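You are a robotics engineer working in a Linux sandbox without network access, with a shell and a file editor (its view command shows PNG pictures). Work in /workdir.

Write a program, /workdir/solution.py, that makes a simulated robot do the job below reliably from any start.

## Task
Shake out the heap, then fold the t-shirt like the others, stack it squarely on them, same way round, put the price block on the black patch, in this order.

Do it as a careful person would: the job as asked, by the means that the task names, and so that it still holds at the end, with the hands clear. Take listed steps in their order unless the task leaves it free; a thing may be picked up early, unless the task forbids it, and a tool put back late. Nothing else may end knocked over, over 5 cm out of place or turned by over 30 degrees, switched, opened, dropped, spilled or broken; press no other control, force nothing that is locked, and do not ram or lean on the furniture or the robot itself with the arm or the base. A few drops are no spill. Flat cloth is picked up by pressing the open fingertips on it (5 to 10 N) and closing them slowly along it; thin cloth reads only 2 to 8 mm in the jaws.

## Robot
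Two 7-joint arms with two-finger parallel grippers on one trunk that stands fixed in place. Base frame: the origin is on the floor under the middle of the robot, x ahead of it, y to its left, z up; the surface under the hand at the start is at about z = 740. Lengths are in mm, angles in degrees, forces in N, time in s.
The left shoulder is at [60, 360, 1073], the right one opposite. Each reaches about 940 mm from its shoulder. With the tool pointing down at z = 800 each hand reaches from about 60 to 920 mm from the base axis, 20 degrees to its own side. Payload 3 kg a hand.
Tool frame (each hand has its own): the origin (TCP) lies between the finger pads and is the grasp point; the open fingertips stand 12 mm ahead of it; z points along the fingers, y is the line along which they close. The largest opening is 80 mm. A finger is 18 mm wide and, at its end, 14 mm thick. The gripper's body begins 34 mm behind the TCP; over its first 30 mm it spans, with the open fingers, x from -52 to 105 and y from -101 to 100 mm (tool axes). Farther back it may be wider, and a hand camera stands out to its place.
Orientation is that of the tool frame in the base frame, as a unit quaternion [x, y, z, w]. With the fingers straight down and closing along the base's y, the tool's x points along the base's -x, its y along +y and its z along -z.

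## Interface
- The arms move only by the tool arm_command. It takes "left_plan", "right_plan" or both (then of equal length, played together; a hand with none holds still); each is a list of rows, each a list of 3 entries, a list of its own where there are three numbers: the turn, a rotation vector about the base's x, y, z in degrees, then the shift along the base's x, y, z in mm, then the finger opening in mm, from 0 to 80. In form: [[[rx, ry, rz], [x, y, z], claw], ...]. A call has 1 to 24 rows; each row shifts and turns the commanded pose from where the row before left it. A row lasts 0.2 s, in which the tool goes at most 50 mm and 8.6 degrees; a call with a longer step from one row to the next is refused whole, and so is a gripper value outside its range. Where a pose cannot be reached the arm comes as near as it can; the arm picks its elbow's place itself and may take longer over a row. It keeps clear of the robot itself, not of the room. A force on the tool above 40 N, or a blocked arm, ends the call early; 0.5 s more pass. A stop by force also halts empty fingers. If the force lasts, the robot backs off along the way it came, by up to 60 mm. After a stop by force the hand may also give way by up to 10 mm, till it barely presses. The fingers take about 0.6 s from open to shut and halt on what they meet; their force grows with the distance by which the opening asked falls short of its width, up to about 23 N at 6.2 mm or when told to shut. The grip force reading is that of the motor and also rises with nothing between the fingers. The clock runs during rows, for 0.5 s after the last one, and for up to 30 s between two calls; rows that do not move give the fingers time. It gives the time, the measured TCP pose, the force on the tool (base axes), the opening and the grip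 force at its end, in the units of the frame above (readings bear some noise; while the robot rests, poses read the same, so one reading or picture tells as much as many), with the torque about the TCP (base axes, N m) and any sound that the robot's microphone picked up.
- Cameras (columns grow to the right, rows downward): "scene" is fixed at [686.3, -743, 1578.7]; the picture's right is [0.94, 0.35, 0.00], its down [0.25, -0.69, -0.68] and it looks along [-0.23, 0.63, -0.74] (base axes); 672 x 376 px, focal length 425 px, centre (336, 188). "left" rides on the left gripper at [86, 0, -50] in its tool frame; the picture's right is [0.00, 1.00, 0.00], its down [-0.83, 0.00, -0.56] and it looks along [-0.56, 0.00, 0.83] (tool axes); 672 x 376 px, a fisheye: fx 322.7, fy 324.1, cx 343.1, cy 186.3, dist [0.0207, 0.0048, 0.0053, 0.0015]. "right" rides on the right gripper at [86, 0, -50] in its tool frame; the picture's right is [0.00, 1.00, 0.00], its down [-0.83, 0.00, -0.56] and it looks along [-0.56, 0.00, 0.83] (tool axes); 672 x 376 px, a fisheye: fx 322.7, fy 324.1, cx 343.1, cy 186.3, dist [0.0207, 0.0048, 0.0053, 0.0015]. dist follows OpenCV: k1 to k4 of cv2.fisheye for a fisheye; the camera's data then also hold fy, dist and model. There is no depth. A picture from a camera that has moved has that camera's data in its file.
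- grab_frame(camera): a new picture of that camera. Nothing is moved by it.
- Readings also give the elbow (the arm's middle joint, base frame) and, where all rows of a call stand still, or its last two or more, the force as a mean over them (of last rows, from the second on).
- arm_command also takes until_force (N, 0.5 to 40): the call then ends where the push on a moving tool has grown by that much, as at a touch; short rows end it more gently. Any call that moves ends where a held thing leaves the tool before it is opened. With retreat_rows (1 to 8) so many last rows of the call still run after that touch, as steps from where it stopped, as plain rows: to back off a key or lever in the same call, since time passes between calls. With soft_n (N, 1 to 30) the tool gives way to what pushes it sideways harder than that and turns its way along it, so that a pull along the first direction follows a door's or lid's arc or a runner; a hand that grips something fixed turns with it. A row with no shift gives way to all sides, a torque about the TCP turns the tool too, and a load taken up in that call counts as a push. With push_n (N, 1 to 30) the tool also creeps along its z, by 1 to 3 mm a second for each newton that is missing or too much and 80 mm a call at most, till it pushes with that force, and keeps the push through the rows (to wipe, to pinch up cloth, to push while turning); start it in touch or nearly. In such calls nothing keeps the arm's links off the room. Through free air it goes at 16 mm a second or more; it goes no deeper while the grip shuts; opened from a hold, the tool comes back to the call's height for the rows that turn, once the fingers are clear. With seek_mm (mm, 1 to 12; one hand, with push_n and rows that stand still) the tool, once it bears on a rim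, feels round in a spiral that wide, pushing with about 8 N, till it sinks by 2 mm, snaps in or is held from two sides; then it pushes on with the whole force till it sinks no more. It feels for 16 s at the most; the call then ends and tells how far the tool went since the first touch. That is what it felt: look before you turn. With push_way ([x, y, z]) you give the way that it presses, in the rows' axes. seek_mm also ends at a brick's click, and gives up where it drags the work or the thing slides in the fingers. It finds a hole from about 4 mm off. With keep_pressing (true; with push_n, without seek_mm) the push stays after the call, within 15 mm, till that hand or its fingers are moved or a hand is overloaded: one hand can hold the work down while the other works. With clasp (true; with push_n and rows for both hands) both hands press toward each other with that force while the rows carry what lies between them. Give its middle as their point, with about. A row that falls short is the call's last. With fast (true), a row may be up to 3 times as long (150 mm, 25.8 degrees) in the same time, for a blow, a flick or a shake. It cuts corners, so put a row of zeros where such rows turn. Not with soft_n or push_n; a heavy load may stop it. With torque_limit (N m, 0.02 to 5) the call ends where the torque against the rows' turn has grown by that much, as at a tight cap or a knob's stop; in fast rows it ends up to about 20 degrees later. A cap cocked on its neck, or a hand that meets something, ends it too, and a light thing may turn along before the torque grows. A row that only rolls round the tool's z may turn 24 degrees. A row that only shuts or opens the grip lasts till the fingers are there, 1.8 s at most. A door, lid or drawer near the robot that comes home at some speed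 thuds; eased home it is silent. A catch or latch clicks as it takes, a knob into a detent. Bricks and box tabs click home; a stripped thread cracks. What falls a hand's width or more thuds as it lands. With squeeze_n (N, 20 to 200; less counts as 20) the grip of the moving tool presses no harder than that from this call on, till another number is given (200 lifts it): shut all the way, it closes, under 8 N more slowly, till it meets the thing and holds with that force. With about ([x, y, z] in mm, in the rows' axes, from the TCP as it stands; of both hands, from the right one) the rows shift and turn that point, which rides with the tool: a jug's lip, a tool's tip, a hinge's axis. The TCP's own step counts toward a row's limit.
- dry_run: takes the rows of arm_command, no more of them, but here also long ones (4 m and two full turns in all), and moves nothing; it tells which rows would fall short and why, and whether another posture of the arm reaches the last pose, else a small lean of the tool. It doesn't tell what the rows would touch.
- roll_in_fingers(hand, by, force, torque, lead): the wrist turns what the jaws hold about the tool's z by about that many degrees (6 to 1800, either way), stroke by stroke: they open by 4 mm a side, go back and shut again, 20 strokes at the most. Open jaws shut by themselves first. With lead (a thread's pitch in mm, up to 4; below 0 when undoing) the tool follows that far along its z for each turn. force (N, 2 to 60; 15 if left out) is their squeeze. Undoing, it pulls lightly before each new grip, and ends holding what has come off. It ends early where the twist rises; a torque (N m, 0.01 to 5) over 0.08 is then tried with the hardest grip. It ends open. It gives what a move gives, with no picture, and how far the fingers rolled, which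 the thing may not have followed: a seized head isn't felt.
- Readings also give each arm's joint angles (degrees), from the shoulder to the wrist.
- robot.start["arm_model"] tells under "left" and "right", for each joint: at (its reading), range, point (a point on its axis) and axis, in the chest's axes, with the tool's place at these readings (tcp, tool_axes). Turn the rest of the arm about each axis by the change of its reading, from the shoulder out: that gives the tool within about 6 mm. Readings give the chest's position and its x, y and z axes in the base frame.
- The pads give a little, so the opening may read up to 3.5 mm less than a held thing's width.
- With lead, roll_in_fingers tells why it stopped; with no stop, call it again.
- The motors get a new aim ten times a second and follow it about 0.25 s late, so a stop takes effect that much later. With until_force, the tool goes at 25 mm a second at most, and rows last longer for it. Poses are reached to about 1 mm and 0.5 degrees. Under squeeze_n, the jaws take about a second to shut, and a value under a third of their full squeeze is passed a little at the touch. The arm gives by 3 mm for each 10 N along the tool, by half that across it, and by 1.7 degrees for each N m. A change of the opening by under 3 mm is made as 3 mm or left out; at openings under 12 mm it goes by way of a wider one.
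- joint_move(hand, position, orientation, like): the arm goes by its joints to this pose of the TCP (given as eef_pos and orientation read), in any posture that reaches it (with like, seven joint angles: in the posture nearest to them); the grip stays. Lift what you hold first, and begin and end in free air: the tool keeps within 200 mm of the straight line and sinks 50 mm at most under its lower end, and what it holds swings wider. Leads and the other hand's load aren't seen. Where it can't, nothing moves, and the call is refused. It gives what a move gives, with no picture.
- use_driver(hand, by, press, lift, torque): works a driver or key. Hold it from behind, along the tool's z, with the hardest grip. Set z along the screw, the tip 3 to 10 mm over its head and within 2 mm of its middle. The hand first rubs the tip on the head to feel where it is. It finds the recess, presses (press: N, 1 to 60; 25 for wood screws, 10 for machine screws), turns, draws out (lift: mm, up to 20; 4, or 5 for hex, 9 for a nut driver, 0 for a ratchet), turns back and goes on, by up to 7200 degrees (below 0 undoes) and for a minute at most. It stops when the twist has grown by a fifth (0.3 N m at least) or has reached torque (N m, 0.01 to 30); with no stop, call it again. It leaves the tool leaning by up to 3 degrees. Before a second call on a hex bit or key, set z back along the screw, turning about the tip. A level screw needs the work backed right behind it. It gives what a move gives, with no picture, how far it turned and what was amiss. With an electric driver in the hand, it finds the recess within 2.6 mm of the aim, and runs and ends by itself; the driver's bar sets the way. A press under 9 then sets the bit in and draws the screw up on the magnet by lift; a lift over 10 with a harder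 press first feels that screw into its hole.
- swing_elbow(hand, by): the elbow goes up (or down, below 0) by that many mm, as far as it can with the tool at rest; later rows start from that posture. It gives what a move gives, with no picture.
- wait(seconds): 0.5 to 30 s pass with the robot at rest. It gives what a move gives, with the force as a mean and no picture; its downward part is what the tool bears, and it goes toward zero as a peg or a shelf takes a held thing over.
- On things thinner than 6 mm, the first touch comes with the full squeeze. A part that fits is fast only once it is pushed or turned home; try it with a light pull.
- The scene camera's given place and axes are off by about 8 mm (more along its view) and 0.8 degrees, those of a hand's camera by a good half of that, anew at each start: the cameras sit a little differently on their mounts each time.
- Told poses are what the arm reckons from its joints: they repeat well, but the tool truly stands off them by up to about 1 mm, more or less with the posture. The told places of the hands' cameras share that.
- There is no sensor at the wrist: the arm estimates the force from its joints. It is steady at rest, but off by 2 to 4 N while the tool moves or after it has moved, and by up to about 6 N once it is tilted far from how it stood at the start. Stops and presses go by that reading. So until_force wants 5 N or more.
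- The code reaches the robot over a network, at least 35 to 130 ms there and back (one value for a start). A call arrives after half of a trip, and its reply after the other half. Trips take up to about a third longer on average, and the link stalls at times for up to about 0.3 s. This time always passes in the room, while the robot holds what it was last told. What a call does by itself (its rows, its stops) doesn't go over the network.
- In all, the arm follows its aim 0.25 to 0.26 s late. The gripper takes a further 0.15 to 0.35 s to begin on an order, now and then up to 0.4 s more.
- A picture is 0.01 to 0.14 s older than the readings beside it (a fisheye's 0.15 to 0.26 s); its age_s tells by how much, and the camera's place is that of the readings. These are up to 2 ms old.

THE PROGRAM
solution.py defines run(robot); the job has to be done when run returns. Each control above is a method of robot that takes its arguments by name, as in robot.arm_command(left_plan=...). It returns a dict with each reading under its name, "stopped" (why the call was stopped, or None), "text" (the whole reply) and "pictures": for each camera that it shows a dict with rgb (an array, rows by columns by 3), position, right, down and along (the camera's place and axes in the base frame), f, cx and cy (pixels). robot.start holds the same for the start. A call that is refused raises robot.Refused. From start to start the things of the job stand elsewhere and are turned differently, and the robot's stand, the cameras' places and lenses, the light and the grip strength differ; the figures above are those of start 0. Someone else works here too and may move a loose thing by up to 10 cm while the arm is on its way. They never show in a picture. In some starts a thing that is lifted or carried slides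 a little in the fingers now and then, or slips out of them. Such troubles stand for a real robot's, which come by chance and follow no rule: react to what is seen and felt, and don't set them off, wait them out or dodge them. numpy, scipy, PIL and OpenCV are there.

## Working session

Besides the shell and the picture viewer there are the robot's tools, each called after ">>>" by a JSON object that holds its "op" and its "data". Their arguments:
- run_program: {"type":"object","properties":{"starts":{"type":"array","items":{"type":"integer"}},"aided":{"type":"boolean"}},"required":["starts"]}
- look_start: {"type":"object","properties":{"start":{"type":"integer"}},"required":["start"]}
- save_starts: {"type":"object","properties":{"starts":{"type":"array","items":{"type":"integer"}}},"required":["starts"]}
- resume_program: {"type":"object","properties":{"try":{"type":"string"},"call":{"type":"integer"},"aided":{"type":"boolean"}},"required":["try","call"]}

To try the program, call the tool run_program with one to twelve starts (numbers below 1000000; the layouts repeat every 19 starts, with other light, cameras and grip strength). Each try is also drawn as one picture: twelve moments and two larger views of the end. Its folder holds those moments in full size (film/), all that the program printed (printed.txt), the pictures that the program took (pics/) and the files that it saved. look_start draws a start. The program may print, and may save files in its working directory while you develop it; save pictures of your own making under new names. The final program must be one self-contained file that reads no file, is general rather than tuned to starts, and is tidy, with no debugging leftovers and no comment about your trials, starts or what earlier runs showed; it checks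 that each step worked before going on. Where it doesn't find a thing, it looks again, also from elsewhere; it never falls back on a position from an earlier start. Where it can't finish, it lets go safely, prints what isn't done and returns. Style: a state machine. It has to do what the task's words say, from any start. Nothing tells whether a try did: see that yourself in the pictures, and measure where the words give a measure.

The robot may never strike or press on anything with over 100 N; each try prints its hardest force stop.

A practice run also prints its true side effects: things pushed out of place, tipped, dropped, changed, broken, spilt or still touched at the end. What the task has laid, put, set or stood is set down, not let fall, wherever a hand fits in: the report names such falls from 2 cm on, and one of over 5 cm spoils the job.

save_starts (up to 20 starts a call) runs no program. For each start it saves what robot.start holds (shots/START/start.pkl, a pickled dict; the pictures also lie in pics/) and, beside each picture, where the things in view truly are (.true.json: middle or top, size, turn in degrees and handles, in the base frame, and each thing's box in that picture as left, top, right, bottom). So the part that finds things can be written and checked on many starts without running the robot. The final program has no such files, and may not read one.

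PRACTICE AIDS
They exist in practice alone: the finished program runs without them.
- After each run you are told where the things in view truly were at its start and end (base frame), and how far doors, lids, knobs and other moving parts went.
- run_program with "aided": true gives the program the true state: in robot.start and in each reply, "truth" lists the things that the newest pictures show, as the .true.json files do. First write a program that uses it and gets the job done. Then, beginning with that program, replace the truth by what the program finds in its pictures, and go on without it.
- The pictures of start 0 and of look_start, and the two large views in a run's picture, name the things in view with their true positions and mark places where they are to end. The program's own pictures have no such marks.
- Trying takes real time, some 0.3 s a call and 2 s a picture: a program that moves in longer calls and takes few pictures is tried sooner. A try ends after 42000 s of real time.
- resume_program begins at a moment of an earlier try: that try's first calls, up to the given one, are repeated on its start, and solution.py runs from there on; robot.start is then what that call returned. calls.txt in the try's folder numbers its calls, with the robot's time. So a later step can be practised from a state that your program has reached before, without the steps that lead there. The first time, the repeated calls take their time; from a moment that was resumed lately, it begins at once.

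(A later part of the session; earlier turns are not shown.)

```bash
cd /workdir; sed -n 1,420p src/50_job*
```

```text
# ---------------------------------------------------------------- the job

STEPS = ('shake out the heap', 'fold the t-shirt', 'stack it on the pile', 'put the price block on the patch')
MOST_VISITS, MOST_TROUBLES = 40, 10     # for any one state
# The path of a fold, as (share of the way, share of the height).
ARC = ((.12, .48), (.3, .84), (.5, 1), (.7, .85), (.88, .5), (1, 0))
# How far the shirt hangs from two corners, and how far ahead of its middle these are laid.
BY_THE_CUFFS, BY_THE_HEM = (300, -125), (370, 182)
SLEEVE_FOLD = 94
SLEEVE_SHIFT = 21
HEM_TARGET = (182, 28)
HEM_COMB = 18
LAY_END = 24
SPLAY = {LEFT: 12, RIGHT: 7}       # hands that work side by side lean away from each other


class Job:
    """A state machine: each state looks, acts, and returns the state that comes next."""

    def __init__(self, robot):
        self.arms = Arms(robot)
        self.layout = None      # the table, the board's home and the block
        self.board = None       # where the board stands now
        self.work = None        # where the shirt is spread
        self.picture = None     # the last look
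        self.cloth = None       # the shirt as last seen
        self.shirt = None       # its middle, heading away from the collar
        self.grabs = {}         # for each hand, the corner that it takes next
        self.hanging = None     # how far the shirt hangs from these corners
        self.side = 1           # the side of the shirt that is turned in next
        self.misses = []        # corners that were reached for and not lifted
        self.pile = None
        self.bare_pile = None   # the pile as it looked without the shirt
        self.calibrated = False
        self.foldings = self.tucks = self.slides = 0
        self.done = 0           # how many of the STEPS are done
        self.given_up = False
        self.visits, self.troubles = Counter(), Counter()
        self.after_trouble = {self.calibrate: self.check_spread, self.draw_out: self.check_spread, self.shake_out: self.check_spread,
                              self.fold_corner: self.check_sides, self.fold_sleeve: self.check_sides, self.fold_half: self.check_sides,
                              self.stack: self.find_packet}

    def run(self, state):
        while state:
            self.visits[state] += 1
            if self.visits[state] <= MOST_VISITS and self.troubles[state] < MOST_TROUBLES:
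                state = self.attempt(state)
            elif self.layout and not self.given_up:
                self.given_up, state = True, self.return_board
            else:
                break
        self.attempt(self.park)
        if self.layout and not self.board_is_home(40):
            print('Not done: slide the board back to its place')
        print('\n'.join('Not done: ' + step for step in STEPS[self.done:]) or 'Done')

    def attempt(self, state):
        try:
            return state()
        except (Trouble, self.arms.robot.Refused) as trouble:
            print(f'{state.__name__}: {trouble}')
            self.troubles[state] += 1
            self.let_go()
            return self.after_trouble.get(state, state)

    def let_go(self):
        """Bring down what the hands hold, open them and lift them clear."""
        arms = self.arms
        holding = [hand for hand in HANDS if arms.reading[hand + '_gripper_force'] > 8]

        def carry_back():
            middle = np.mean([arms.position(hand) for hand in holding], axis=0)
            if middle[2] > 880:
                arms.shift(holding, at(self.work.origin, min(middle[2], 1050)) - middle)
                arms.to({hand: Pose(at(arms.position(hand), 850), lean=UPRIGHT) for hand in holding}).go()

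        def set_down():
            arms.to({hand: Pose(at(arms.position(hand), 762)) for hand in holding}, 4).go(until_force=8)
        steps = [carry_back, set_down, lambda: arms.grip(holding, 70).go()] if holding else []
        for step in steps + [lambda: arms.rise(HANDS, 880).go()]:
            arms.forget()
            with suppress(Trouble, arms.robot.Refused):
                step()
        arms.forget()

    def slack(self):
        """By how much the checks of the fold are eased, once it has been tried several times."""
        return np.clip(5 * (self.foldings - 2), 0, 10)

    # -------- looking

    def resting(self, hand):
        """A pose out of the way of the other hand."""
        angle = SIDE[hand] * np.clip(5 + SIDE[hand] * self.work.origin[1] / 9, 0, 35) if self.work else 0
        return Pose(at(SHOULDER[hand][:2] + way(angle) * 550, 940), angle, UPRIGHT, 80)

    def bring(self, hand, pose):
        """Gather the moves that take a hand to a pose in free air, and the other one out of its way."""
        return self.arms.rise(HANDS, 880).to({hand: pose, OTHER[hand]: self.resting(OTHER[hand])})

    def look(self, target, height, hand=None, turn=0):
        hand = hand or nearer_hand(target)
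        self.bring(hand, looking(hand, target, height, self.layout, turn)).go()
        self.arms.straighten()
        self.picture = self.arms.picture(hand)
        return self.picture

    def cloth_in(self, picture, near, z=TABLE_Z + 4):
        """The shirt in a picture, as against the pile."""
        view, camera = TopView(picture, near, z), picture.position
        at_pile_height = camera[:2] + (view.xy - camera[:2]) * (camera[2] - PILE_Z + 12) / (camera[2] - z)
        return Cloth(view, self.board.moved(PILE_ON_BOARD).distance(FOLDED, at_pile_height) > 25)

    def see_cloth(self, height, z=TABLE_Z + 4):
        """Look at the shirt; if it is missing or cut off, look again from elsewhere."""
        near, places = self.shirt.origin, [self.work.point(*offset) for offset in ((0, 0), (0, 250), (0, -250), (200, 0))]
        for attempt in range(5):
            try:
                self.cloth = self.cloth_in(self.look(near, min(height + 50 * attempt, 580)), near, z)
            except Trouble:
                near = places[attempt % 4]
                continue
            near = self.cloth.centre
            if self.cloth.whole or attempt > 2:
                return self.cloth
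        raise Trouble('the shirt is not to be seen')

    def search(self, find, near, height, what):
        """Look for a thing at a place, then round it; once found, look straight at it."""
        for offset in ((0, 0), (120, 0), (0, 150), (0, -100), (200, 250)):
            place = near + offset
            found = find(self.look(place, height + (100 if any(offset) else 0), RIGHT), place)
            if found and (any(offset) or norm(found.origin - place) > 60):
                found = find(self.look(found.origin, height, RIGHT), found.origin)
            if found:
                return found
        raise Trouble(f'the {what} is not to be seen')

    def see_board(self):
        """Find the board, and note where the block stands if it shows as well."""
        self.board = self.search(find_board, self.board.point(40), 380, 'board')
        if self.layout:
            self.layout.block = find_block(self.picture, self.layout.block.origin, 150) or self.layout.block
        return self.board

    def see_block(self):
        self.layout.block = self.search(self.block_in, self.layout.block.origin, 280, 'price block')
        return self.layout.block

    def block_in(self, picture, near):
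        return find_block_on_board(picture, self.board) or find_block(picture, near)

    def see_packet(self):
        """The length of the folded shirt and the place of its neck, or None if it is not folded neatly."""
        cloth, slack = self.see_cloth(350, TABLE_Z + 16), self.slack() + (4 if self.done == 2 else 0)
        self.shirt, length, width = bounding_frame(cloth.points, self.shirt.angle)
        neck = self.cloth_in(self.picture, self.shirt.origin).neck(self.shirt)
        log('PACKET', self.shirt.origin, round(self.shirt.angle), round(length), round(width), 'fill', round(cloth.area / length / width, 2), 'neck', self.shirt.local(neck))
        in_size = abs(length - 200) < 23 + slack and abs(width - 183) < 22 + slack
        square = cloth.area > (length - 16 - slack) * (width - 16) and abs(self.shirt.local(neck)[1]) < 13 + slack
        return (length, neck) if in_size and square else None

    def see_pile(self, z):
        centre = self.board.point(PILE_ON_BOARD)
        view = TopView(self.look(centre, 380, RIGHT), centre, z, 220)
        return Cloth(view, self.board.distance(BOARD, view.xy) < 45)

    # -------- handling cloth

    def pinch(self, goals, z=752):
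        """Press open fingertips on the cloth and shut them. goals are poses with level positions."""
        arms, low = self.arms, {}
        for hand, goal in goals.items():
            lean = reaching(hand, at(goal.position, z), goal.lean)
            drop = abs(lean @ way(goal.yaw + 90)) * (goal.opening / 2 + 6) + abs(lean @ way(goal.yaw)) * 6
            low[hand] = Pose(at(goal.position, z + math.radians(drop)), goal.yaw, lean, goal.opening)
        arms.to({hand: lifted(pose, 110) for hand, pose in low.items()}).go()
        if not self.cloth.still_shows(arms.picture(hand), goal.position):
            raise Trouble('the shirt has moved')
        for above, pace in ((55, 45), (18, 12), (0, 5)):
            arms.to({hand: lifted(pose, above) for hand, pose in low.items()}, pace)
        arms.grip(goals, 0).go()
        self.check_hold(goals)

    def check_hold(self, hands):
        if any(self.arms.width(hand) < .8 for hand in hands):
            raise Trouble('the cloth is not in the fingers')

    def corner_pose(self, corner, near_yaw):
        """The pose for pinching a corner of the cloth."""
        inward = self.cloth.inward(corner)
        return Pose(corner + 10 * inward, jaw_yaw(inward, near_yaw), 3 * inward, 36)

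    def pinch_edge(self, hand, point, inward):
        """Pinch the cloth with one hand, the jaws closing along inward."""
        goal = Pose(point, jaw_yaw(inward, bearing(hand, point) - 20 * SIDE[hand]), 3 * inward, 36)
        self.bring(hand, goal._replace(position=at(point, 900)))
        self.pinch({hand: goal})

    def far_ends(self, least_apart):
        """For each hand, a point just inside its end of the far edge of the folded shirt."""
        ahead, left = self.shirt.local(self.cloth.points).T
        end, points = left[ahead > ahead.max() - 50], {}
        for hand, side in SIDE.items():
            across = (end.max() + end.min() + side * max(np.ptp(end) - 28, least_apart)) / 2
            edge = ahead[np.abs(left - across) < 12].max(initial=ahead.max() - 40)
            points[hand] = self.shirt.point(edge - 12, across)
        return points

    def pinch_side_by_side(self, points, z, opening, splay):
        """Pinch the far edge of the folded shirt with both hands."""
        shirt = self.shirt
        goals = {hand: Pose(points[hand], shirt.angle - 90 * side, -4 * shirt.ahead - splay[hand] * side * shirt.left, opening)
                 for hand, side in SIDE.items()}
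        self.arms.rise(HANDS, 900).to({hand: goal._replace(position=at(goal.position + 70 * SIDE[hand] * shirt.left, 930))
                                       for hand, goal in goals.items()})
        self.pinch(goals, z)

    def turn_over(self, targets, z, rise, comb):
        """Carry pinched cloth in an arc to level targets, tilting the fingers with it, and let it go there."""
        arms = self.arms
        starts = {hand: arms.aim[hand] for hand in targets}
        onward = {hand: unit(targets[hand] - starts[hand].position[:2]) for hand in targets}
        for share, height in ARC:
            arms.to({hand: Pose(start.position + share * (at(targets[hand], z) - start.position)
                                + (0, 0, height * rise * norm(targets[hand] - start.position[:2]) / 2),
                                lean=start.lean - onward[hand] * share * (18 + start.lean @ onward[hand]))
                     for hand, start in starts.items()}, 35)
        arms.go()
        self.check_hold(targets)
        self.release({hand: at(comb * direction, 0) for hand, direction in onward.items()})

    def release(self, strokes, opening=20):
        """Open the fingers and stroke the pinched edge flat with them."""
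        self.arms.grip(strokes, opening)
        goals = {}
        for hand, stroke in strokes.items():
            onward, lean = unit(stroke[:2]), self.arms.aim[hand].lean
            goals[hand] = Pose(self.arms.position(hand) + stroke, lean=lean - onward * (lean @ onward))
        self.arms.to(goals, 14).shift(strokes, vec(0, 0, 70)).go()

    # -------- moving the board

    def board_is_home(self, within):
        board, home = self.board, self.layout.home
        return norm(board.point(BOARD_MIDDLE) - home.point(BOARD_MIDDLE)) < within and abs(wrap(board.angle - home.angle)) < .65 * within

    def slide_board(self, goal, left_is_free):
        """Push the board by an edge where the right hand can get behind it, or else drag it."""
        board, turn = self.board, wrap(goal.angle - self.board.angle)
        ahead, left = Frame(board.point(BOARD_MIDDLE), board.angle + turn / 2).local(goal.point(BOARD_MIDDLE))
        side, pushing = np.sign(left), None
        if ahead > 2 * abs(left):
            def pushing(frame, clear):
                return upright_on(frame, BOARD[0] - 11 - clear, 0, TABLE_Z + 17)
        elif abs(left) > abs(ahead) and pushable(board) and pushable(goal) and (left > 0 or left_is_free):
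            place = BOARD_MIDDLE + np.clip((400 * turn - side * BOARD[2] * ahead) / left, -60, 60)    # turns it as wanted

            def pushing(frame, clear):
                return Pose(at(frame.point(place, -side * (BOARD[2] + 11 + clear)), TABLE_Z + 17),
                            frame.angle - 90 * side, 18 * side * frame.left, 80)
        poses = between(board, goal)
        path = pushing and [pushing(board, 20)] + [pushing(poses[i], 0) for i in range(len(poses.angle))] + [pushing(goal, 20)]
        log('SLIDE', board.origin, round(board.angle), '->', goal.origin, round(goal.angle), 'push' if path else 'drag')
        self.slides += 1
        if path and all(gap(Frame(pose.position[:2], pose.yaw), OPEN_FINGERS, self.layout.block, BLOCK) > 12 for pose in path):
            self.push_board(path)
        else:
            self.drag_board(goal, 15 if ahead > abs(left) else 21, -8 * side)
        self.board = goal

    def push_board(self, path):
        arms = self.arms
        self.bring(RIGHT, lifted(path[0], 140))
        arms.to({RIGHT: lifted(path[0], 60)}).to({RIGHT: lifted(path[0], 18)}).to({RIGHT: path[0]}, 5).to({RIGHT: path[1]}, 7)
        for pose in path[2:]:
            arms.to({RIGHT: pose}, 15)
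        arms.to({RIGHT: lifted(path[-1], 125)}).go()

    def drag_board(self, goal, force, aside):
        """Press both fingertips on the black patch and draw the board along."""
        arms = self.arms
        start, end = (upright_on(frame, PRESS_ON_BOARD, aside, BOARD_Z + 10)._replace(opening=66) for frame in (self.board, goal))
        self.bring(RIGHT, lifted(start, 135))
        arms.to({RIGHT: lifted(start, 55)}).to({RIGHT: lifted(start, 22)}).to({RIGHT: lifted(start, 7)}, 5).to({RIGHT: start}, 2).go()
        arms.grip([RIGHT], 66).grip([RIGHT], 66).grip([RIGHT], 66).go(push_n=15)
        if arms.position(RIGHT)[2] < start.position[2] - 8:
            raise Trouble('the fingers do not bear on the board')
        arms.to({RIGHT: lifted(end, arms.position(RIGHT)[2] - start.position[2])}, 22).go(push_n=force)
        arms.to({RIGHT: lifted(end, 35)}).shift([RIGHT], at(-15 * goal.ahead, 90)).go()

    # -------- states: finding things and spreading the shirt

    def survey(self):
        arms, pictures = self.arms, []
        shift = 30 * (self.visits[self.survey] - 1) % 120
        for x, lean in ((440 + shift, UPRIGHT), (400 + shift, vec(-25, 0))):
            arms.to({hand: Pose(vec(x, 250 * SIDE[hand], 1200 - shift), 0, lean, 80) for hand in HANDS}).go()
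            pictures += [arms.picture(hand) for hand in HANDS]
        middle = vec(600, -150)
        boards, blocks = ([found for found in (find(picture, middle, 640) for picture in pictures[::-1]) if found]
                          for find in (find_board, find_block))
        self.board = boards[0] if boards else Frame(middle, 0)
        home = self.see_board()
        block = blocks[0] if blocks else self.search(find_block, home.point(0, 150), 300, 'price block')
        heaps = []
        for picture in pictures:
            with suppress(Trouble):
                heaps.append(self.cloth_in(picture, picture.position[:2] + (250, 0), TABLE_Z + 30))
        if not heaps:
            raise Trouble('the heap is not to be seen')
        heap = max(heaps, key=lambda cloth: (cloth.whole, -norm(cloth.centre - cloth.view.picture.position[:2]))).centre
        on_table = [*home.corners(BOARD), home.point(ROOM_BEHIND), block.origin, *(heap + 60 * way(np.arange(0, 360, 90)))]
        self.layout = Layout(find_table(pictures, np.array(on_table)), home, block)
        self.work = self.layout.work_frame()
        self.shirt = Frame(heap, self.work.angle)
        return self.check_spread

    def check_spread(self):
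        """Go on once the shirt lies open, face down, with its hem away from the robot; else choose where to take it."""
        work, cloth = self.work, self.see_cloth(480 if self.cloth else 380)
        self.shirt, overlap = cloth.fit_shirt()
        self.done = 0
        hem, cuffs = cloth.hem(), cloth.cuffs(work.ahead)
        if not hem and overlap > .92:
            hem = self.shirt.moved(_HALF_SHIRT[1, 0]), 2 * _HALF_SHIRT[1, 1]
        log('SPREAD', self.shirt.origin, round(self.shirt.angle), round(overlap, 3), hem and (hem[0].origin, round(hem[0].angle), round(hem[1])), 'cuffs', cuffs, 'print', cloth.print_area, 'margin', round(self.layout.folding_margin(self.shirt)))
        if hem and not self.calibrated and self.visits[self.calibrate] < 3:
            return self.calibrate
        hem_away = hem[0].ahead @ work.ahead if hem else 0
        if hem_away > .5:
            if cloth.print_area > 700:
                return self.turn_face_down(hem[0])
            if overlap > .88 and self.layout.folding_margin(self.shirt) > -25:
                self.done, self.tucks = 1, 0
                self.foldings += 1
                return self.next_fold()
        elif cuffs and self.take_both(cuffs, BY_THE_CUFFS):
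            return self.shake_out
        if abs(hem_away) > .5 and self.take_both([hem[0].point(0, side * hem[1] / 2) for side in (1, -1)], BY_THE_HEM):
            return self.shake_out
        return self.take_one()

    def calibrate(self):
        """Look at the flat shirt from several sides, to find out how the hand cameras sit on their mounts."""
        pictures = {hand: [self.look(self.cloth.centre, height, hand, turn * SIDE[hand]) for height, turn in ((400, -60), (340, 55))]
                    for hand in HANDS}
        self.arms.mount_errors, self.calibrated = mount_errors(self.cloth, pictures), True
        return self.check_spread

    def take_both(self, corners, hanging):
        """Share two corners out between the hands, if both are in reach."""
        self.grabs, self.hanging = dict(zip(HANDS, sorted(corners, key=lambda corner: -corner @ self.work.left))), hanging
        return (all(330 < span(hand, corner) < 850 for hand, corner in self.grabs.items())
                and unit(self.grabs[LEFT] - self.grabs[RIGHT]) @ self.work.left > .45 and self.fresh_grabs())

    def take_one(self):
        """Choose a corner that sticks out, best that of a cuff."""
        cloth = self.cloth
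        cuffs = cloth.cuff_corners()

        def merit(corner):
            point, bluntness = corner
            is_cuff = any(norm(point - cuff) < 5 for cuff in cuffs)
            reach = span(nearer_hand(point), point)
            return (norm(point - cloth.centre) - 200 * bluntness + 50 * is_cuff - 3 * max(0, reach - 800, 330 - reach)
                    - 3 * max(0, 15 - self.layout.on_table(point)))
        for point, _ in sorted(cloth.corners(.5), key=merit, reverse=True):
            self.grabs = {LEFT if 330 < span(LEFT, point) < 830 else RIGHT: point}
            if self.fresh_grabs():
                return self.draw_out
        raise Trouble('the shirt shows no corner to take')

    def fresh_grabs(self):
        """Whether the chosen corners have not been missed too often."""
        return all(sum(norm(corner - missed) < 15 for missed in self.misses) < 2 for corner in self.grabs.values())

    def turn_face_down(self, hem):
        """The shirt lies face up: have one hand draw it out by the cuff on the other hand's side."""
        cuffs = {hand: self.cloth.tip(-SIDE[hand] * hem.left - .4 * hem.ahead) for hand in HANDS}
        hand = min(HANDS, key=lambda hand: span(hand, cuffs[hand]))
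        self.grabs = {hand: cuffs[hand]}
        return self.draw_out if self.fresh_grabs() else self.take_one()

    def draw_out(self):
        """Draw the shirt out by one corner, take its far end with the other hand, and shake it."""
        arms, work, [(hand, corner)] = self.arms, self.work, self.grabs.items()
        other, side = OTHER[hand], SIDE[hand]
        self.misses.append(corner)
        inward = self.cloth.inward(corner)
        self.pinch_edge(hand, corner + 10 * inward, inward)
        arms.to({hand: Pose(at(corner * .8 + work.point(20, -130 * side) * .2, 980), lean=UPRIGHT)})
        free = self.layout.in_the_open(work.moved(20, -125 * side), 25)
        for point, z in ((free.point(0, 25 * side), 1080), (free.point(0, 25 * side), 1230), (free.point(0, -25 * side), 1190),
                         (work.point(20, -70 * side), 1080), (work.point(20, 210 * side), 830), (work.point(20, 270 * side), 790)):
            arms.to({hand: Pose(at(point, z), work.angle - 50 * side, UPRIGHT)})
        arms.to({other: looking(other, work.point(20, -130 * side), 350, self.layout)}).go()
        self.shirt = work
        self.check_hold([hand])
        self.cloth = self.cloth_in(arms.picture(other), work.origin)
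        tip = self.cloth.tip(-work.left * side)
        if not 260 < norm(tip - arms.position(hand)[:2]) < 500:
            raise Trouble('the shirt is not drawn out')
        self.pinch({other: self.corner_pose(tip, work.angle + 45 * side)})
        return self.shake_and_lay(BY_THE_CUFFS)

    def shake_out(self):
        """Take the shirt by two corners and shake it."""
        work = self.work
        goals = {hand: self.corner_pose(corner, work.angle - 30 * SIDE[hand]) for hand, corner in self.grabs.items()}
        self.misses += self.grabs.values()
        self.arms.to({hand: goal._replace(position=at(goal.position + SIDE[hand] * 50 * work.left, 950)) for hand, goal in goals.items()})
        self.pinch(goals)
        return self.shake_and_lay(self.hanging)

    def shake_and_lay(self, hanging):
        """Stretch the cloth between the hands, shake it, and lay it by drawing it over the table."""
        arms, work, (length, end) = self.arms, self.work, hanging
        across = (arms.position(LEFT) - arms.position(RIGHT))[:2]
```

```bash
cd /workdir; sed -n 420,660p src/50_job*; cat dev/hook.py dev/full.py
```

```text
        across = (arms.position(LEFT) - arms.position(RIGHT))[:2]
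        turn, half, onward = wrap(work.angle + 90 - heading(across)), norm(across) / 2, np.sign(end)
        yaws = {hand: work.angle + side * np.clip(side * (arms.aim[hand].yaw + turn - work.angle), -90, 45) for hand, side in SIDE.items()}

        def both(frame, z):
            return {hand: Pose(at(frame.point(0, side * half), z), yaws[hand], UPRIGHT) for hand, side in SIDE.items()}
        top, free = TABLE_Z + length + 12, self.layout.in_the_open(work, half)
        self.shirt, self.misses = work, []
        arms.rise(HANDS, 900).to(both(free, 1060)).to(both(free, top + 50)).go()
        self.check_hold(HANDS)
        for _ in range(2):
            arms.to(both(free, top + 120), 140).grip(HANDS, 0).to(both(free, top + 40), 140).grip(HANDS, 0)
        arms.go(fast=True)
        self.check_hold(HANDS)
        for back, z in ((length + 35, top + 10), (length - 15, top - 80), (70, 800), (0, 768)):
            arms.to(both(work.moved(end - onward * back), z))
        arms.go()
        self.release({hand: at(12 * onward * work.ahead, 7) for hand in HANDS}, 40)
        return self.check_spread

    # -------- states: folding

    def check_sides(self):
        cloth = self.see_cloth(470, TABLE_Z + 6)
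        moved = norm(cloth.fit_collar(self.shirt).origin - self.shirt.origin)
        log('SIDES', self.shirt.local(cloth.fit_collar(self.shirt).origin), [(a, *[int(x) for x in cloth.sides(self.shirt, a)]) for a in range(-150, 200, 55)])
        return self.next_fold() if moved < 45 and self.tucks < 9 else self.check_spread

    def next_fold(self):
        """Choose what still has to be turned in: first the corners of the hem, then the sleeves."""
        self.tucks += 1
        ahead, left = self.shirt.local(self.cloth.points).T
        for state, part, widest in ((self.fold_corner, ahead > ahead.max() - 40, 112), (self.fold_sleeve, ahead < 15, 128)):
            for side in (1, -1):
                if (side * left[part]).max() > widest:
                    self.side = side
                    return state
        return self.check_strip

    def fold_corner(self):
        """Turn a corner of the hem over the back. Only its very edge is taken, or the cloth would pleat."""
        shirt, side = self.shirt, self.side
        points = shirt.local(self.cloth.points) * (1, side)
        far, wide = points[norm(points - points[np.argmax(points.sum(1))]) < 25].max(0)
        point = shirt.point(far - 11, side * (wide - 6))
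        hand = nearer_hand(point)
        self.pinch_edge(hand, point, -side * shirt.left)
        self.turn_over({hand: shirt.point(HEM_TARGET[0], side * HEM_TARGET[1])}, 764, .75, HEM_COMB)
        return self.check_sides

    def fold_sleeve(self):
        """Turn a sleeve over the back, which takes the side of the shirt along."""
        cloth, side = self.cloth, self.side
        shirt, hand = cloth.fit_collar(self.shirt), LEFT if side > 0 else RIGHT
        ahead, left = shirt.local(cloth.points).T
        tip = cloth.points[np.argmax(np.where(ahead < 15, side * left - .3 * ahead, -1e3))]
        self.pinch_edge(hand, tip + 10 * cloth.inward(tip), -side * shirt.left)
        ahead, left = shirt.local(self.arms.position(hand)[:2])
        self.turn_over({hand: shirt.point(ahead - SLEEVE_SHIFT, 2 * SLEEVE_FOLD * side - left)}, 767, .9, 28)
        return self.check_sides

    def check_strip(self):
        """Go on if the sides lie straight and as wide as the pile, with the collar in the middle."""
        cloth = self.cloth
        self.shirt, width = cloth.fit_strip(self.shirt)
        ahead, left = self.shirt.local(cloth.points).T
        collar_aside = abs(self.shirt.local(cloth.fit_collar(self.shirt).origin)[1])
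        hem_width = np.ptp(cloth.sides(self.shirt, ahead.max() - 30))
        log('STRAIGHT', self.shirt.origin, round(self.shirt.angle, 1), round(width), [(a, *[int(x) for x in cloth.sides(self.shirt, a)]) for a in range(-150, 200, 55)], round(ahead.max()), 'collar', round(collar_aside), 'hem', round(hem_width))
        in_size = abs(width - 177) < 16 + self.slack() and 140 < ahead.max() < 225
        straight = np.abs(left).max() < 110 and hem_width > 110 and collar_aside < 14 + self.slack()
        return self.fold_half if in_size and straight else self.check_spread

    def fold_half(self):
        """Bring the hem up to the collar."""
        shirt, ends = self.shirt, self.far_ends(112)
        half = norm(ends[LEFT] - ends[RIGHT]) / 2
        self.pinch_side_by_side(ends, 753, 36, {LEFT: 15, RIGHT: 15})
        self.turn_over({hand: shirt.point(-149, side * half) for hand, side in SIDE.items()}, 772, .85, 28)
        self.shirt = shirt.moved(-95)
        return self.check_packet

    def check_packet(self):
        if not self.see_packet():
            return self.check_spread if self.board_is_home(30) else self.take_off
        self.done, self.slides = 2, 0
        if not self.visits[self.fetch_board]:
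            self.layout.home = self.see_board()
        self.see_block()
        return self.fetch_board

    # -------- states: stacking

    def fetch_board(self):
        """Slide the board, stop by stop, to where both hands reach the pile."""
        self.see_board()
        margin = self.layout.stacking_margin(self.board, self.shirt)
        log('BOARD', self.board.origin, round(self.board.angle, 1), round(margin), round(gap(self.board, BOARD, self.shirt, FOLDED)), round(gap(self.board, BOARD, self.layout.block, BLOCK)))
        if margin > 3 - 3 * self.slides:
            return self.stack
        self.slide_board(self.layout.toward_stand(self.board, self.shirt), False)
        return self.fetch_board

    def stack(self):
        """Lift the folded shirt by its fold with both hands, and draw it onto the pile from beyond."""
        arms = self.arms
        self.bare_pile = self.see_pile(PILE_Z - 12)
        pile = self.pile = bounding_frame(self.bare_pile.points, self.board.angle)[0]
        log('PILE', self.pile.origin, round(self.pile.angle, 1))
        packet = self.see_packet()
        if not packet:
            return self.take_off
        (length, neck), ends = packet, self.far_ends(150)
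        fold = Frame((ends[LEFT] + ends[RIGHT]) / 2, heading(ends[LEFT] - ends[RIGHT]) - 90)
        half, aside = norm(ends[LEFT] - fold.origin), fold.local(neck)[1]
        log('ASIDE', round(aside, 1))
        ends[RIGHT if aside > 0 else LEFT] -= min(1.3 * abs(aside), 8) * fold.ahead     # so that the neck hangs in the middle
        self.pinch_side_by_side(ends, 755, 40, {**SPLAY, RIGHT: 0})                     # the pile is on the right

        def both(frame, ahead, z, tilt=0):
            tilt = np.clip((span(RIGHT, frame.point(ahead, -half)) - 370) / 10, 0, tilt)    # keeps the right wrist bent
            return {hand: Pose(at(frame.point(ahead, side * (half + 2)), z), frame.angle - 90 * side,
                               frame.ahead * tilt - SPLAY[hand] * side * frame.left)
                    for hand, side in SIDE.items()}
        for back, z in ((20, 830), (60, 895), (100, 945), (100, 1020)):
            arms.to(both(fold, -back, z), 30)
        beyond = 120 + min(0, *(910 - span(hand, pile.point(120, side * half)) for hand, side in SIDE.items()))
        arms.to(both(pile, 40, 1025, 15), 30).to(both(pile, beyond, 1015, 30), 20).go()
        self.check_hold(HANDS)
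        log(arms.robot.grab_frame(camera='scene') and '')
        for ahead, z, tilt in ((beyond, 965, 30), (60, 918, 25), (0, 872, 19), (-55, 832, 14), (LAY_END - length / 2, 814, 12)):
            arms.to(both(pile, ahead, z, tilt), 20)
        arms.go()
        log(arms.robot.grab_frame(camera='scene') and '')
        self.release({hand: at(-15 * pile.ahead, 8) for hand in HANDS})
        return self.check_stack

    def find_packet(self):
        """Stacking broke off: go on from where the shirt lies now."""
        if self.bare_pile and not self.see_pile(PILE_Z - 12).prints_alike(self.bare_pile):
            return self.check_stack
        return self.check_packet if self.troubles[self.stack] % 2 else self.take_off

    def check_stack(self):
        """Go on if nothing overhangs the pile, and collar and print lie where they do on the others."""
        cloth, pile = self.see_pile(PILE_Z + 12), self.pile
        overhang = (np.abs(pile.local(cloth.points)) - FOLDED[1:]).max()
        print_at = pile.local(cloth.view.xy[cloth.print].mean(0)) if cloth.print_area > 1200 else vec(999, 999)
        neck_at = pile.local(cloth.neck(pile.moved(turn=180)))
        log('STACK', pile.local(cloth.points).min(0), pile.local(cloth.points).max(0), 'print', cloth.print_area, print_at, 'neck', neck_at)
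        if max(overhang - 3, *np.abs(print_at - PRINT_ON_PILE), *np.abs(neck_at - NECK_ON_PILE)) > 16 + self.slack():
            return self.take_off
        self.done, self.slides = 3, 0
        return self.return_board

    def take_off(self):
        """Carry a badly laid shirt back to the work place, to begin again."""
        arms, work = self.arms, self.work
        point = self.see_board().point(PILE_ON_BOARD)
        with suppress(Trouble):
            between_them = (point + work.origin) / 2
            cloth = self.cloth_in(self.look(between_them, 520, RIGHT), between_them)
            point = cloth.view.xy[np.unravel_index(np.argmax(ndi.distance_transform_edt(cloth.mask)), cloth.mask.shape)]
        self.done, self.slides, self.shirt = 0, 0, work
        self.bring(RIGHT, Pose(at(point, 870), bearing(RIGHT, point) + 90, UPRIGHT, 56)).go()
        arms.to({RIGHT: Pose(at(point, 752))}, 4).go(until_force=8)
        arms.grip([RIGHT], 36).grip([RIGHT], 18).grip([RIGHT], 0).go(push_n=8)
        arms.to({RIGHT: Pose(at(point, 1060))}).go()
        self.check_hold([RIGHT])
        for z in (1060, 850, 795):
            arms.to({RIGHT: Pose(at(work.point(-30, 50), z))})
        arms.grip([RIGHT], 60).go()
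        return self.return_board

    def return_board(self):
        self.see_board()
        log('HOME', self.layout.home.local(self.board.point(BOARD_MIDDLE)) - (120, 0), round(self.board.angle - self.layout.home.angle, 1))
        if not self.board_is_home(min(20 + 2 * self.slides, 36)):
            self.slide_board(self.layout.route(self.board, self.layout.home, None)[0], True)
            return self.return_board
        return None if self.given_up else self.place_block if self.done == 3 else self.check_spread

    # -------- states: the price block

    def place_block(self):
        """Take the block, by its ends if the stack leaves room for that, and carry it low onto the patch."""
        arms, board, block = self.arms, self.board, self.see_block()
        spot, pile = board.moved(-3), board.moved(PILE_ON_BOARD)
        grips = [(jaw_yaw(block.ahead, board.angle), 2 * BLOCK[1]), (jaw_yaw(block.left, board.angle), 2 * BLOCK[2])]
        yaw, width = max(grips, key=lambda grip: min(gap(Frame(block.origin, grip[0]), GRIPPER, pile, FOLDED), 15))
        tilt = max(norm(reaching(RIGHT, at(point, 765), UPRIGHT)) for point in (block.origin, spot.origin))
        off_board = board.distance(BOARD, block.origin)
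        foot = BOARD_Z if off_board < 0 else TABLE_Z
        hold = 29 if 0 <= off_board < 65 else 20        # beside the board, the fingertips stay above it

        def check_held():
            if abs(arms.width(RIGHT) + 1 - width) > 5:
                raise Trouble('the price block is not in the fingers')
        arms.to({RIGHT: Pose(at(block.origin, 890), yaw, -tilt * way(yaw), 80)}).go()
        if not price_shows(arms.picture(RIGHT), block.origin, foot + BLOCK_HEIGHT):
            raise Trouble('the price block has moved')
        arms.to({RIGHT: Pose(at(block.origin, foot + 70))}).go()
        arms.to({RIGHT: Pose(at(block.origin, foot + hold))}, 5).go(until_force=10)
        if arms.position(RIGHT)[2] > foot + hold + 4:
            raise Trouble('something is in the way of the fingers')
        arms.grip([RIGHT], width - 10).go()
        check_held()
        ahead, left = spot.local(block.origin)
        for point in (block.origin, spot.point(min(ahead, 0), left)):
            arms.to({RIGHT: Pose(at(point, BOARD_Z + hold + 22))}, 12)
        arms.to({RIGHT: Pose(at(spot.origin, BOARD_Z + hold + 22), board.angle, -tilt * board.ahead)}, 25)
        arms.shift([RIGHT], vec(0, 0, -7)).go()
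        check_held()
        arms.shift([RIGHT], vec(0, 0, -20), 3).go(until_force=7)
        arms.grip([RIGHT], 72).shift([RIGHT], vec(0, 0, 90), 30).go()
        self.layout.block = spot
        return self.check_block

    def check_block(self):
        block = self.see_block()
        self.board = find_board(self.picture, self.board.origin) or self.board
        log('BLOCK', self.board.local(block.origin), round(wrap(block.angle - self.board.angle, 180)))
        if max(self.board.distance(PATCH, corner) for corner in block.corners(BLOCK)) > 3:
            return self.place_block if self.board.distance(BOARD, block.origin) < 15 else self.return_board
        self.done = 4
        log(self.look(self.board.point(150), 300, RIGHT) and '')
        return None

    def park(self):
        self.arms.rise(HANDS, 880).to({hand: self.resting(hand) for hand in HANDS}).go()


def run(robot):
    job = Job(robot)
    job.run(job.survey)

# ======== dev hook
import pickle, time, traceback, inspect
np.set_printoptions(precision=0, suppress=True, linewidth=200)
_FILE = inspect.currentframe().f_code.co_filename; _LOG = open('log.txt', 'w'); _T0 = time.time()
def log(*a): print(*a, file=_LOG, flush=True)
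def _truth(r, name='green t-shirt'):
    t = r.get('truth') or []; t = t['things'] if isinstance(t, dict) else t
    return [x for x in t if x['name'] == name]
class Spy:
    def __init__(s, robot): s.r = robot; s.start = robot.start; s.Refused = robot.Refused; s.k = 0; s.n = 0
    def where(s): return '/'.join(f.function for f in inspect.stack(0)[2:11][::-1] if f.filename == _FILE and f.function not in ('g', 'go', 'run', 'call', 'main', 'picture', '<module>', '<listcomp>', '<lambda>', 'attempt', '_checked_go'))
    def __getattr__(s, name):
        def call(**kw):
            s.k += 1
            try: r = getattr(s.r, name)(**kw)
            except s.Refused as e: log(f'#{s.k} >> REFUSED', name, s.where(), str(e)[:300]); raise
            if name == 'dry_run':
                if 'every row' not in r['text']: log(f'#{s.k} DRY', s.where(), r['text'][:400])
            elif name == 'grab_frame':
                s.n += 1; c = kw['camera']; tag = f'{s.n:02d}_' + s.where().split('/')[0]
                pickle.dump({'pic': r['pictures'][c], 'truth': r.get('truth'), 'mount': Spy.job.arms.mount_errors.get(c, np.zeros(6))}, open(f'v_{tag}.pkl', 'wb'))
                t = _truth(r); log(f'#{s.k} pic {tag} {c}', *([t[0]['top_z'], t[0]['lies_open'], np.array(t[0]['own_corners'] + [t[0]['neck']]).astype(int).tolist()] if t else []))
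            else:
                log(f"#{s.k} [{time.time()-_T0:.0f}s {r['time_s']:.0f}] {s.where()}", *[f"|{h[0]} {np.round(r[h+'_eef_pos']).astype(int).tolist()} Fz{r[h+'_contact_force'][2]} w{r[h+'_width']} q{np.round(r[h+'_joint angles']).astype(int).tolist()} Ey{r[h+'_elbow'][1]:.0f}".replace(', ', ',') for h in HANDS if h + '_plan' in kw or name != 'arm_command'])
                for line in r['text'].split('\n'):
                    if line.strip() and not line.startswith(('left_', 'right_', 'chest', 'time_s', 'left joints', 'right joints', 'truth', 'stops so far')): log('      >>', line[:300])
            return r
        return call
def run(robot):
    try: main(Spy(robot))
    except Exception as e: log(traceback.format_exc()); print('CRASH', repr(e)[:150])

_KEYS = 'board work shirt pile'.split()
def _save(job, name):
    d = {k: getattr(job, k) for k in _KEYS}; d.update(home=job.layout.home, block=job.layout.block)
    d = {k: (v.origin, v.angle) if isinstance(v, Frame) else v for k, v in d.items()}
    d.update(edges=job.layout.edges, yaws={h: job.arms.aim[h].yaw for h in HANDS}, done=job.done, mount=job.arms.mount_errors, calibrated=job.calibrated)
    pickle.dump(d, open(name, 'wb'))
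STOP = globals().get('STOP') or ''
def _wrap(name):
    f = getattr(Job, name)
    def g(self):
        log(f'== {name} (after call {self.arms.robot.k})')
        if self.layout and name.startswith(('check', 'fetch', 'stack', 'return', 'place')): _save(self, f'job_{self.arms.robot.k:03d}_{name}.pkl')
        if name in STOP.split(): return None
        try:
            nxt = f(self)
            return self.take_off if name == 'check_stack' and globals().get('FORCE') and not self.visits[self.take_off] else nxt
        except Trouble as t: log('TROUBLE', t); raise
    g.__name__ = name; setattr(Job, name, g)
for _n in 'survey check_spread calibrate draw_out shake_out check_sides fold_corner fold_sleeve check_strip fold_half check_packet fetch_board stack find_packet check_stack take_off tuck_in return_board place_block check_block'.split():
    if hasattr(Job, _n): _wrap(_n)
_go = Arms.go
def _checked_go(self, **kw):
    lay = Spy.job.layout
    if lay:
        worst = min([lay.headroom(wrist_of(aim[h].position, aim[h].lean)) for _, aim in self.steps for h in HANDS] or [0])
        if worst < -5: log('SHELF', round(worst))
    return _go(self, **kw)
Arms.go = _checked_go
def main(robot):
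    job = Spy.job = Job(robot); R = globals().get('RESUME')
    if 'RESUMES' in globals():
        best = min(RESUMES, key=lambda r: math.dist(r[0], robot.start['right_eef_pos'])); R = best[1:3]; log('FROM', best[3])
    if 'variant' in globals(): variant(robot)
    if R:
        d = pickle.loads(bytes.fromhex(R[1])); F = lambda k: d[k] and Frame(*d[k])
        job.board, job.work, job.shirt, job.pile = F('board'), F('work'), F('shirt'), F('pile'); job.layout = Layout(d['edges'], F('home'), F('block')); job.done = d.get('done', 0); job.arms.mount_errors = d.get('mount', job.arms.mount_errors); job.calibrated = d.get('calibrated', True)
        job.arms.aim = {h: Pose(yaw=d['yaws'][h], opening=max(30, min(80, robot.start[h + '_width']))) for h in HANDS}; job.arms.take(robot.start); job.cloth = True
    job.run(getattr(job, R[0] if R else 'survey'))
```

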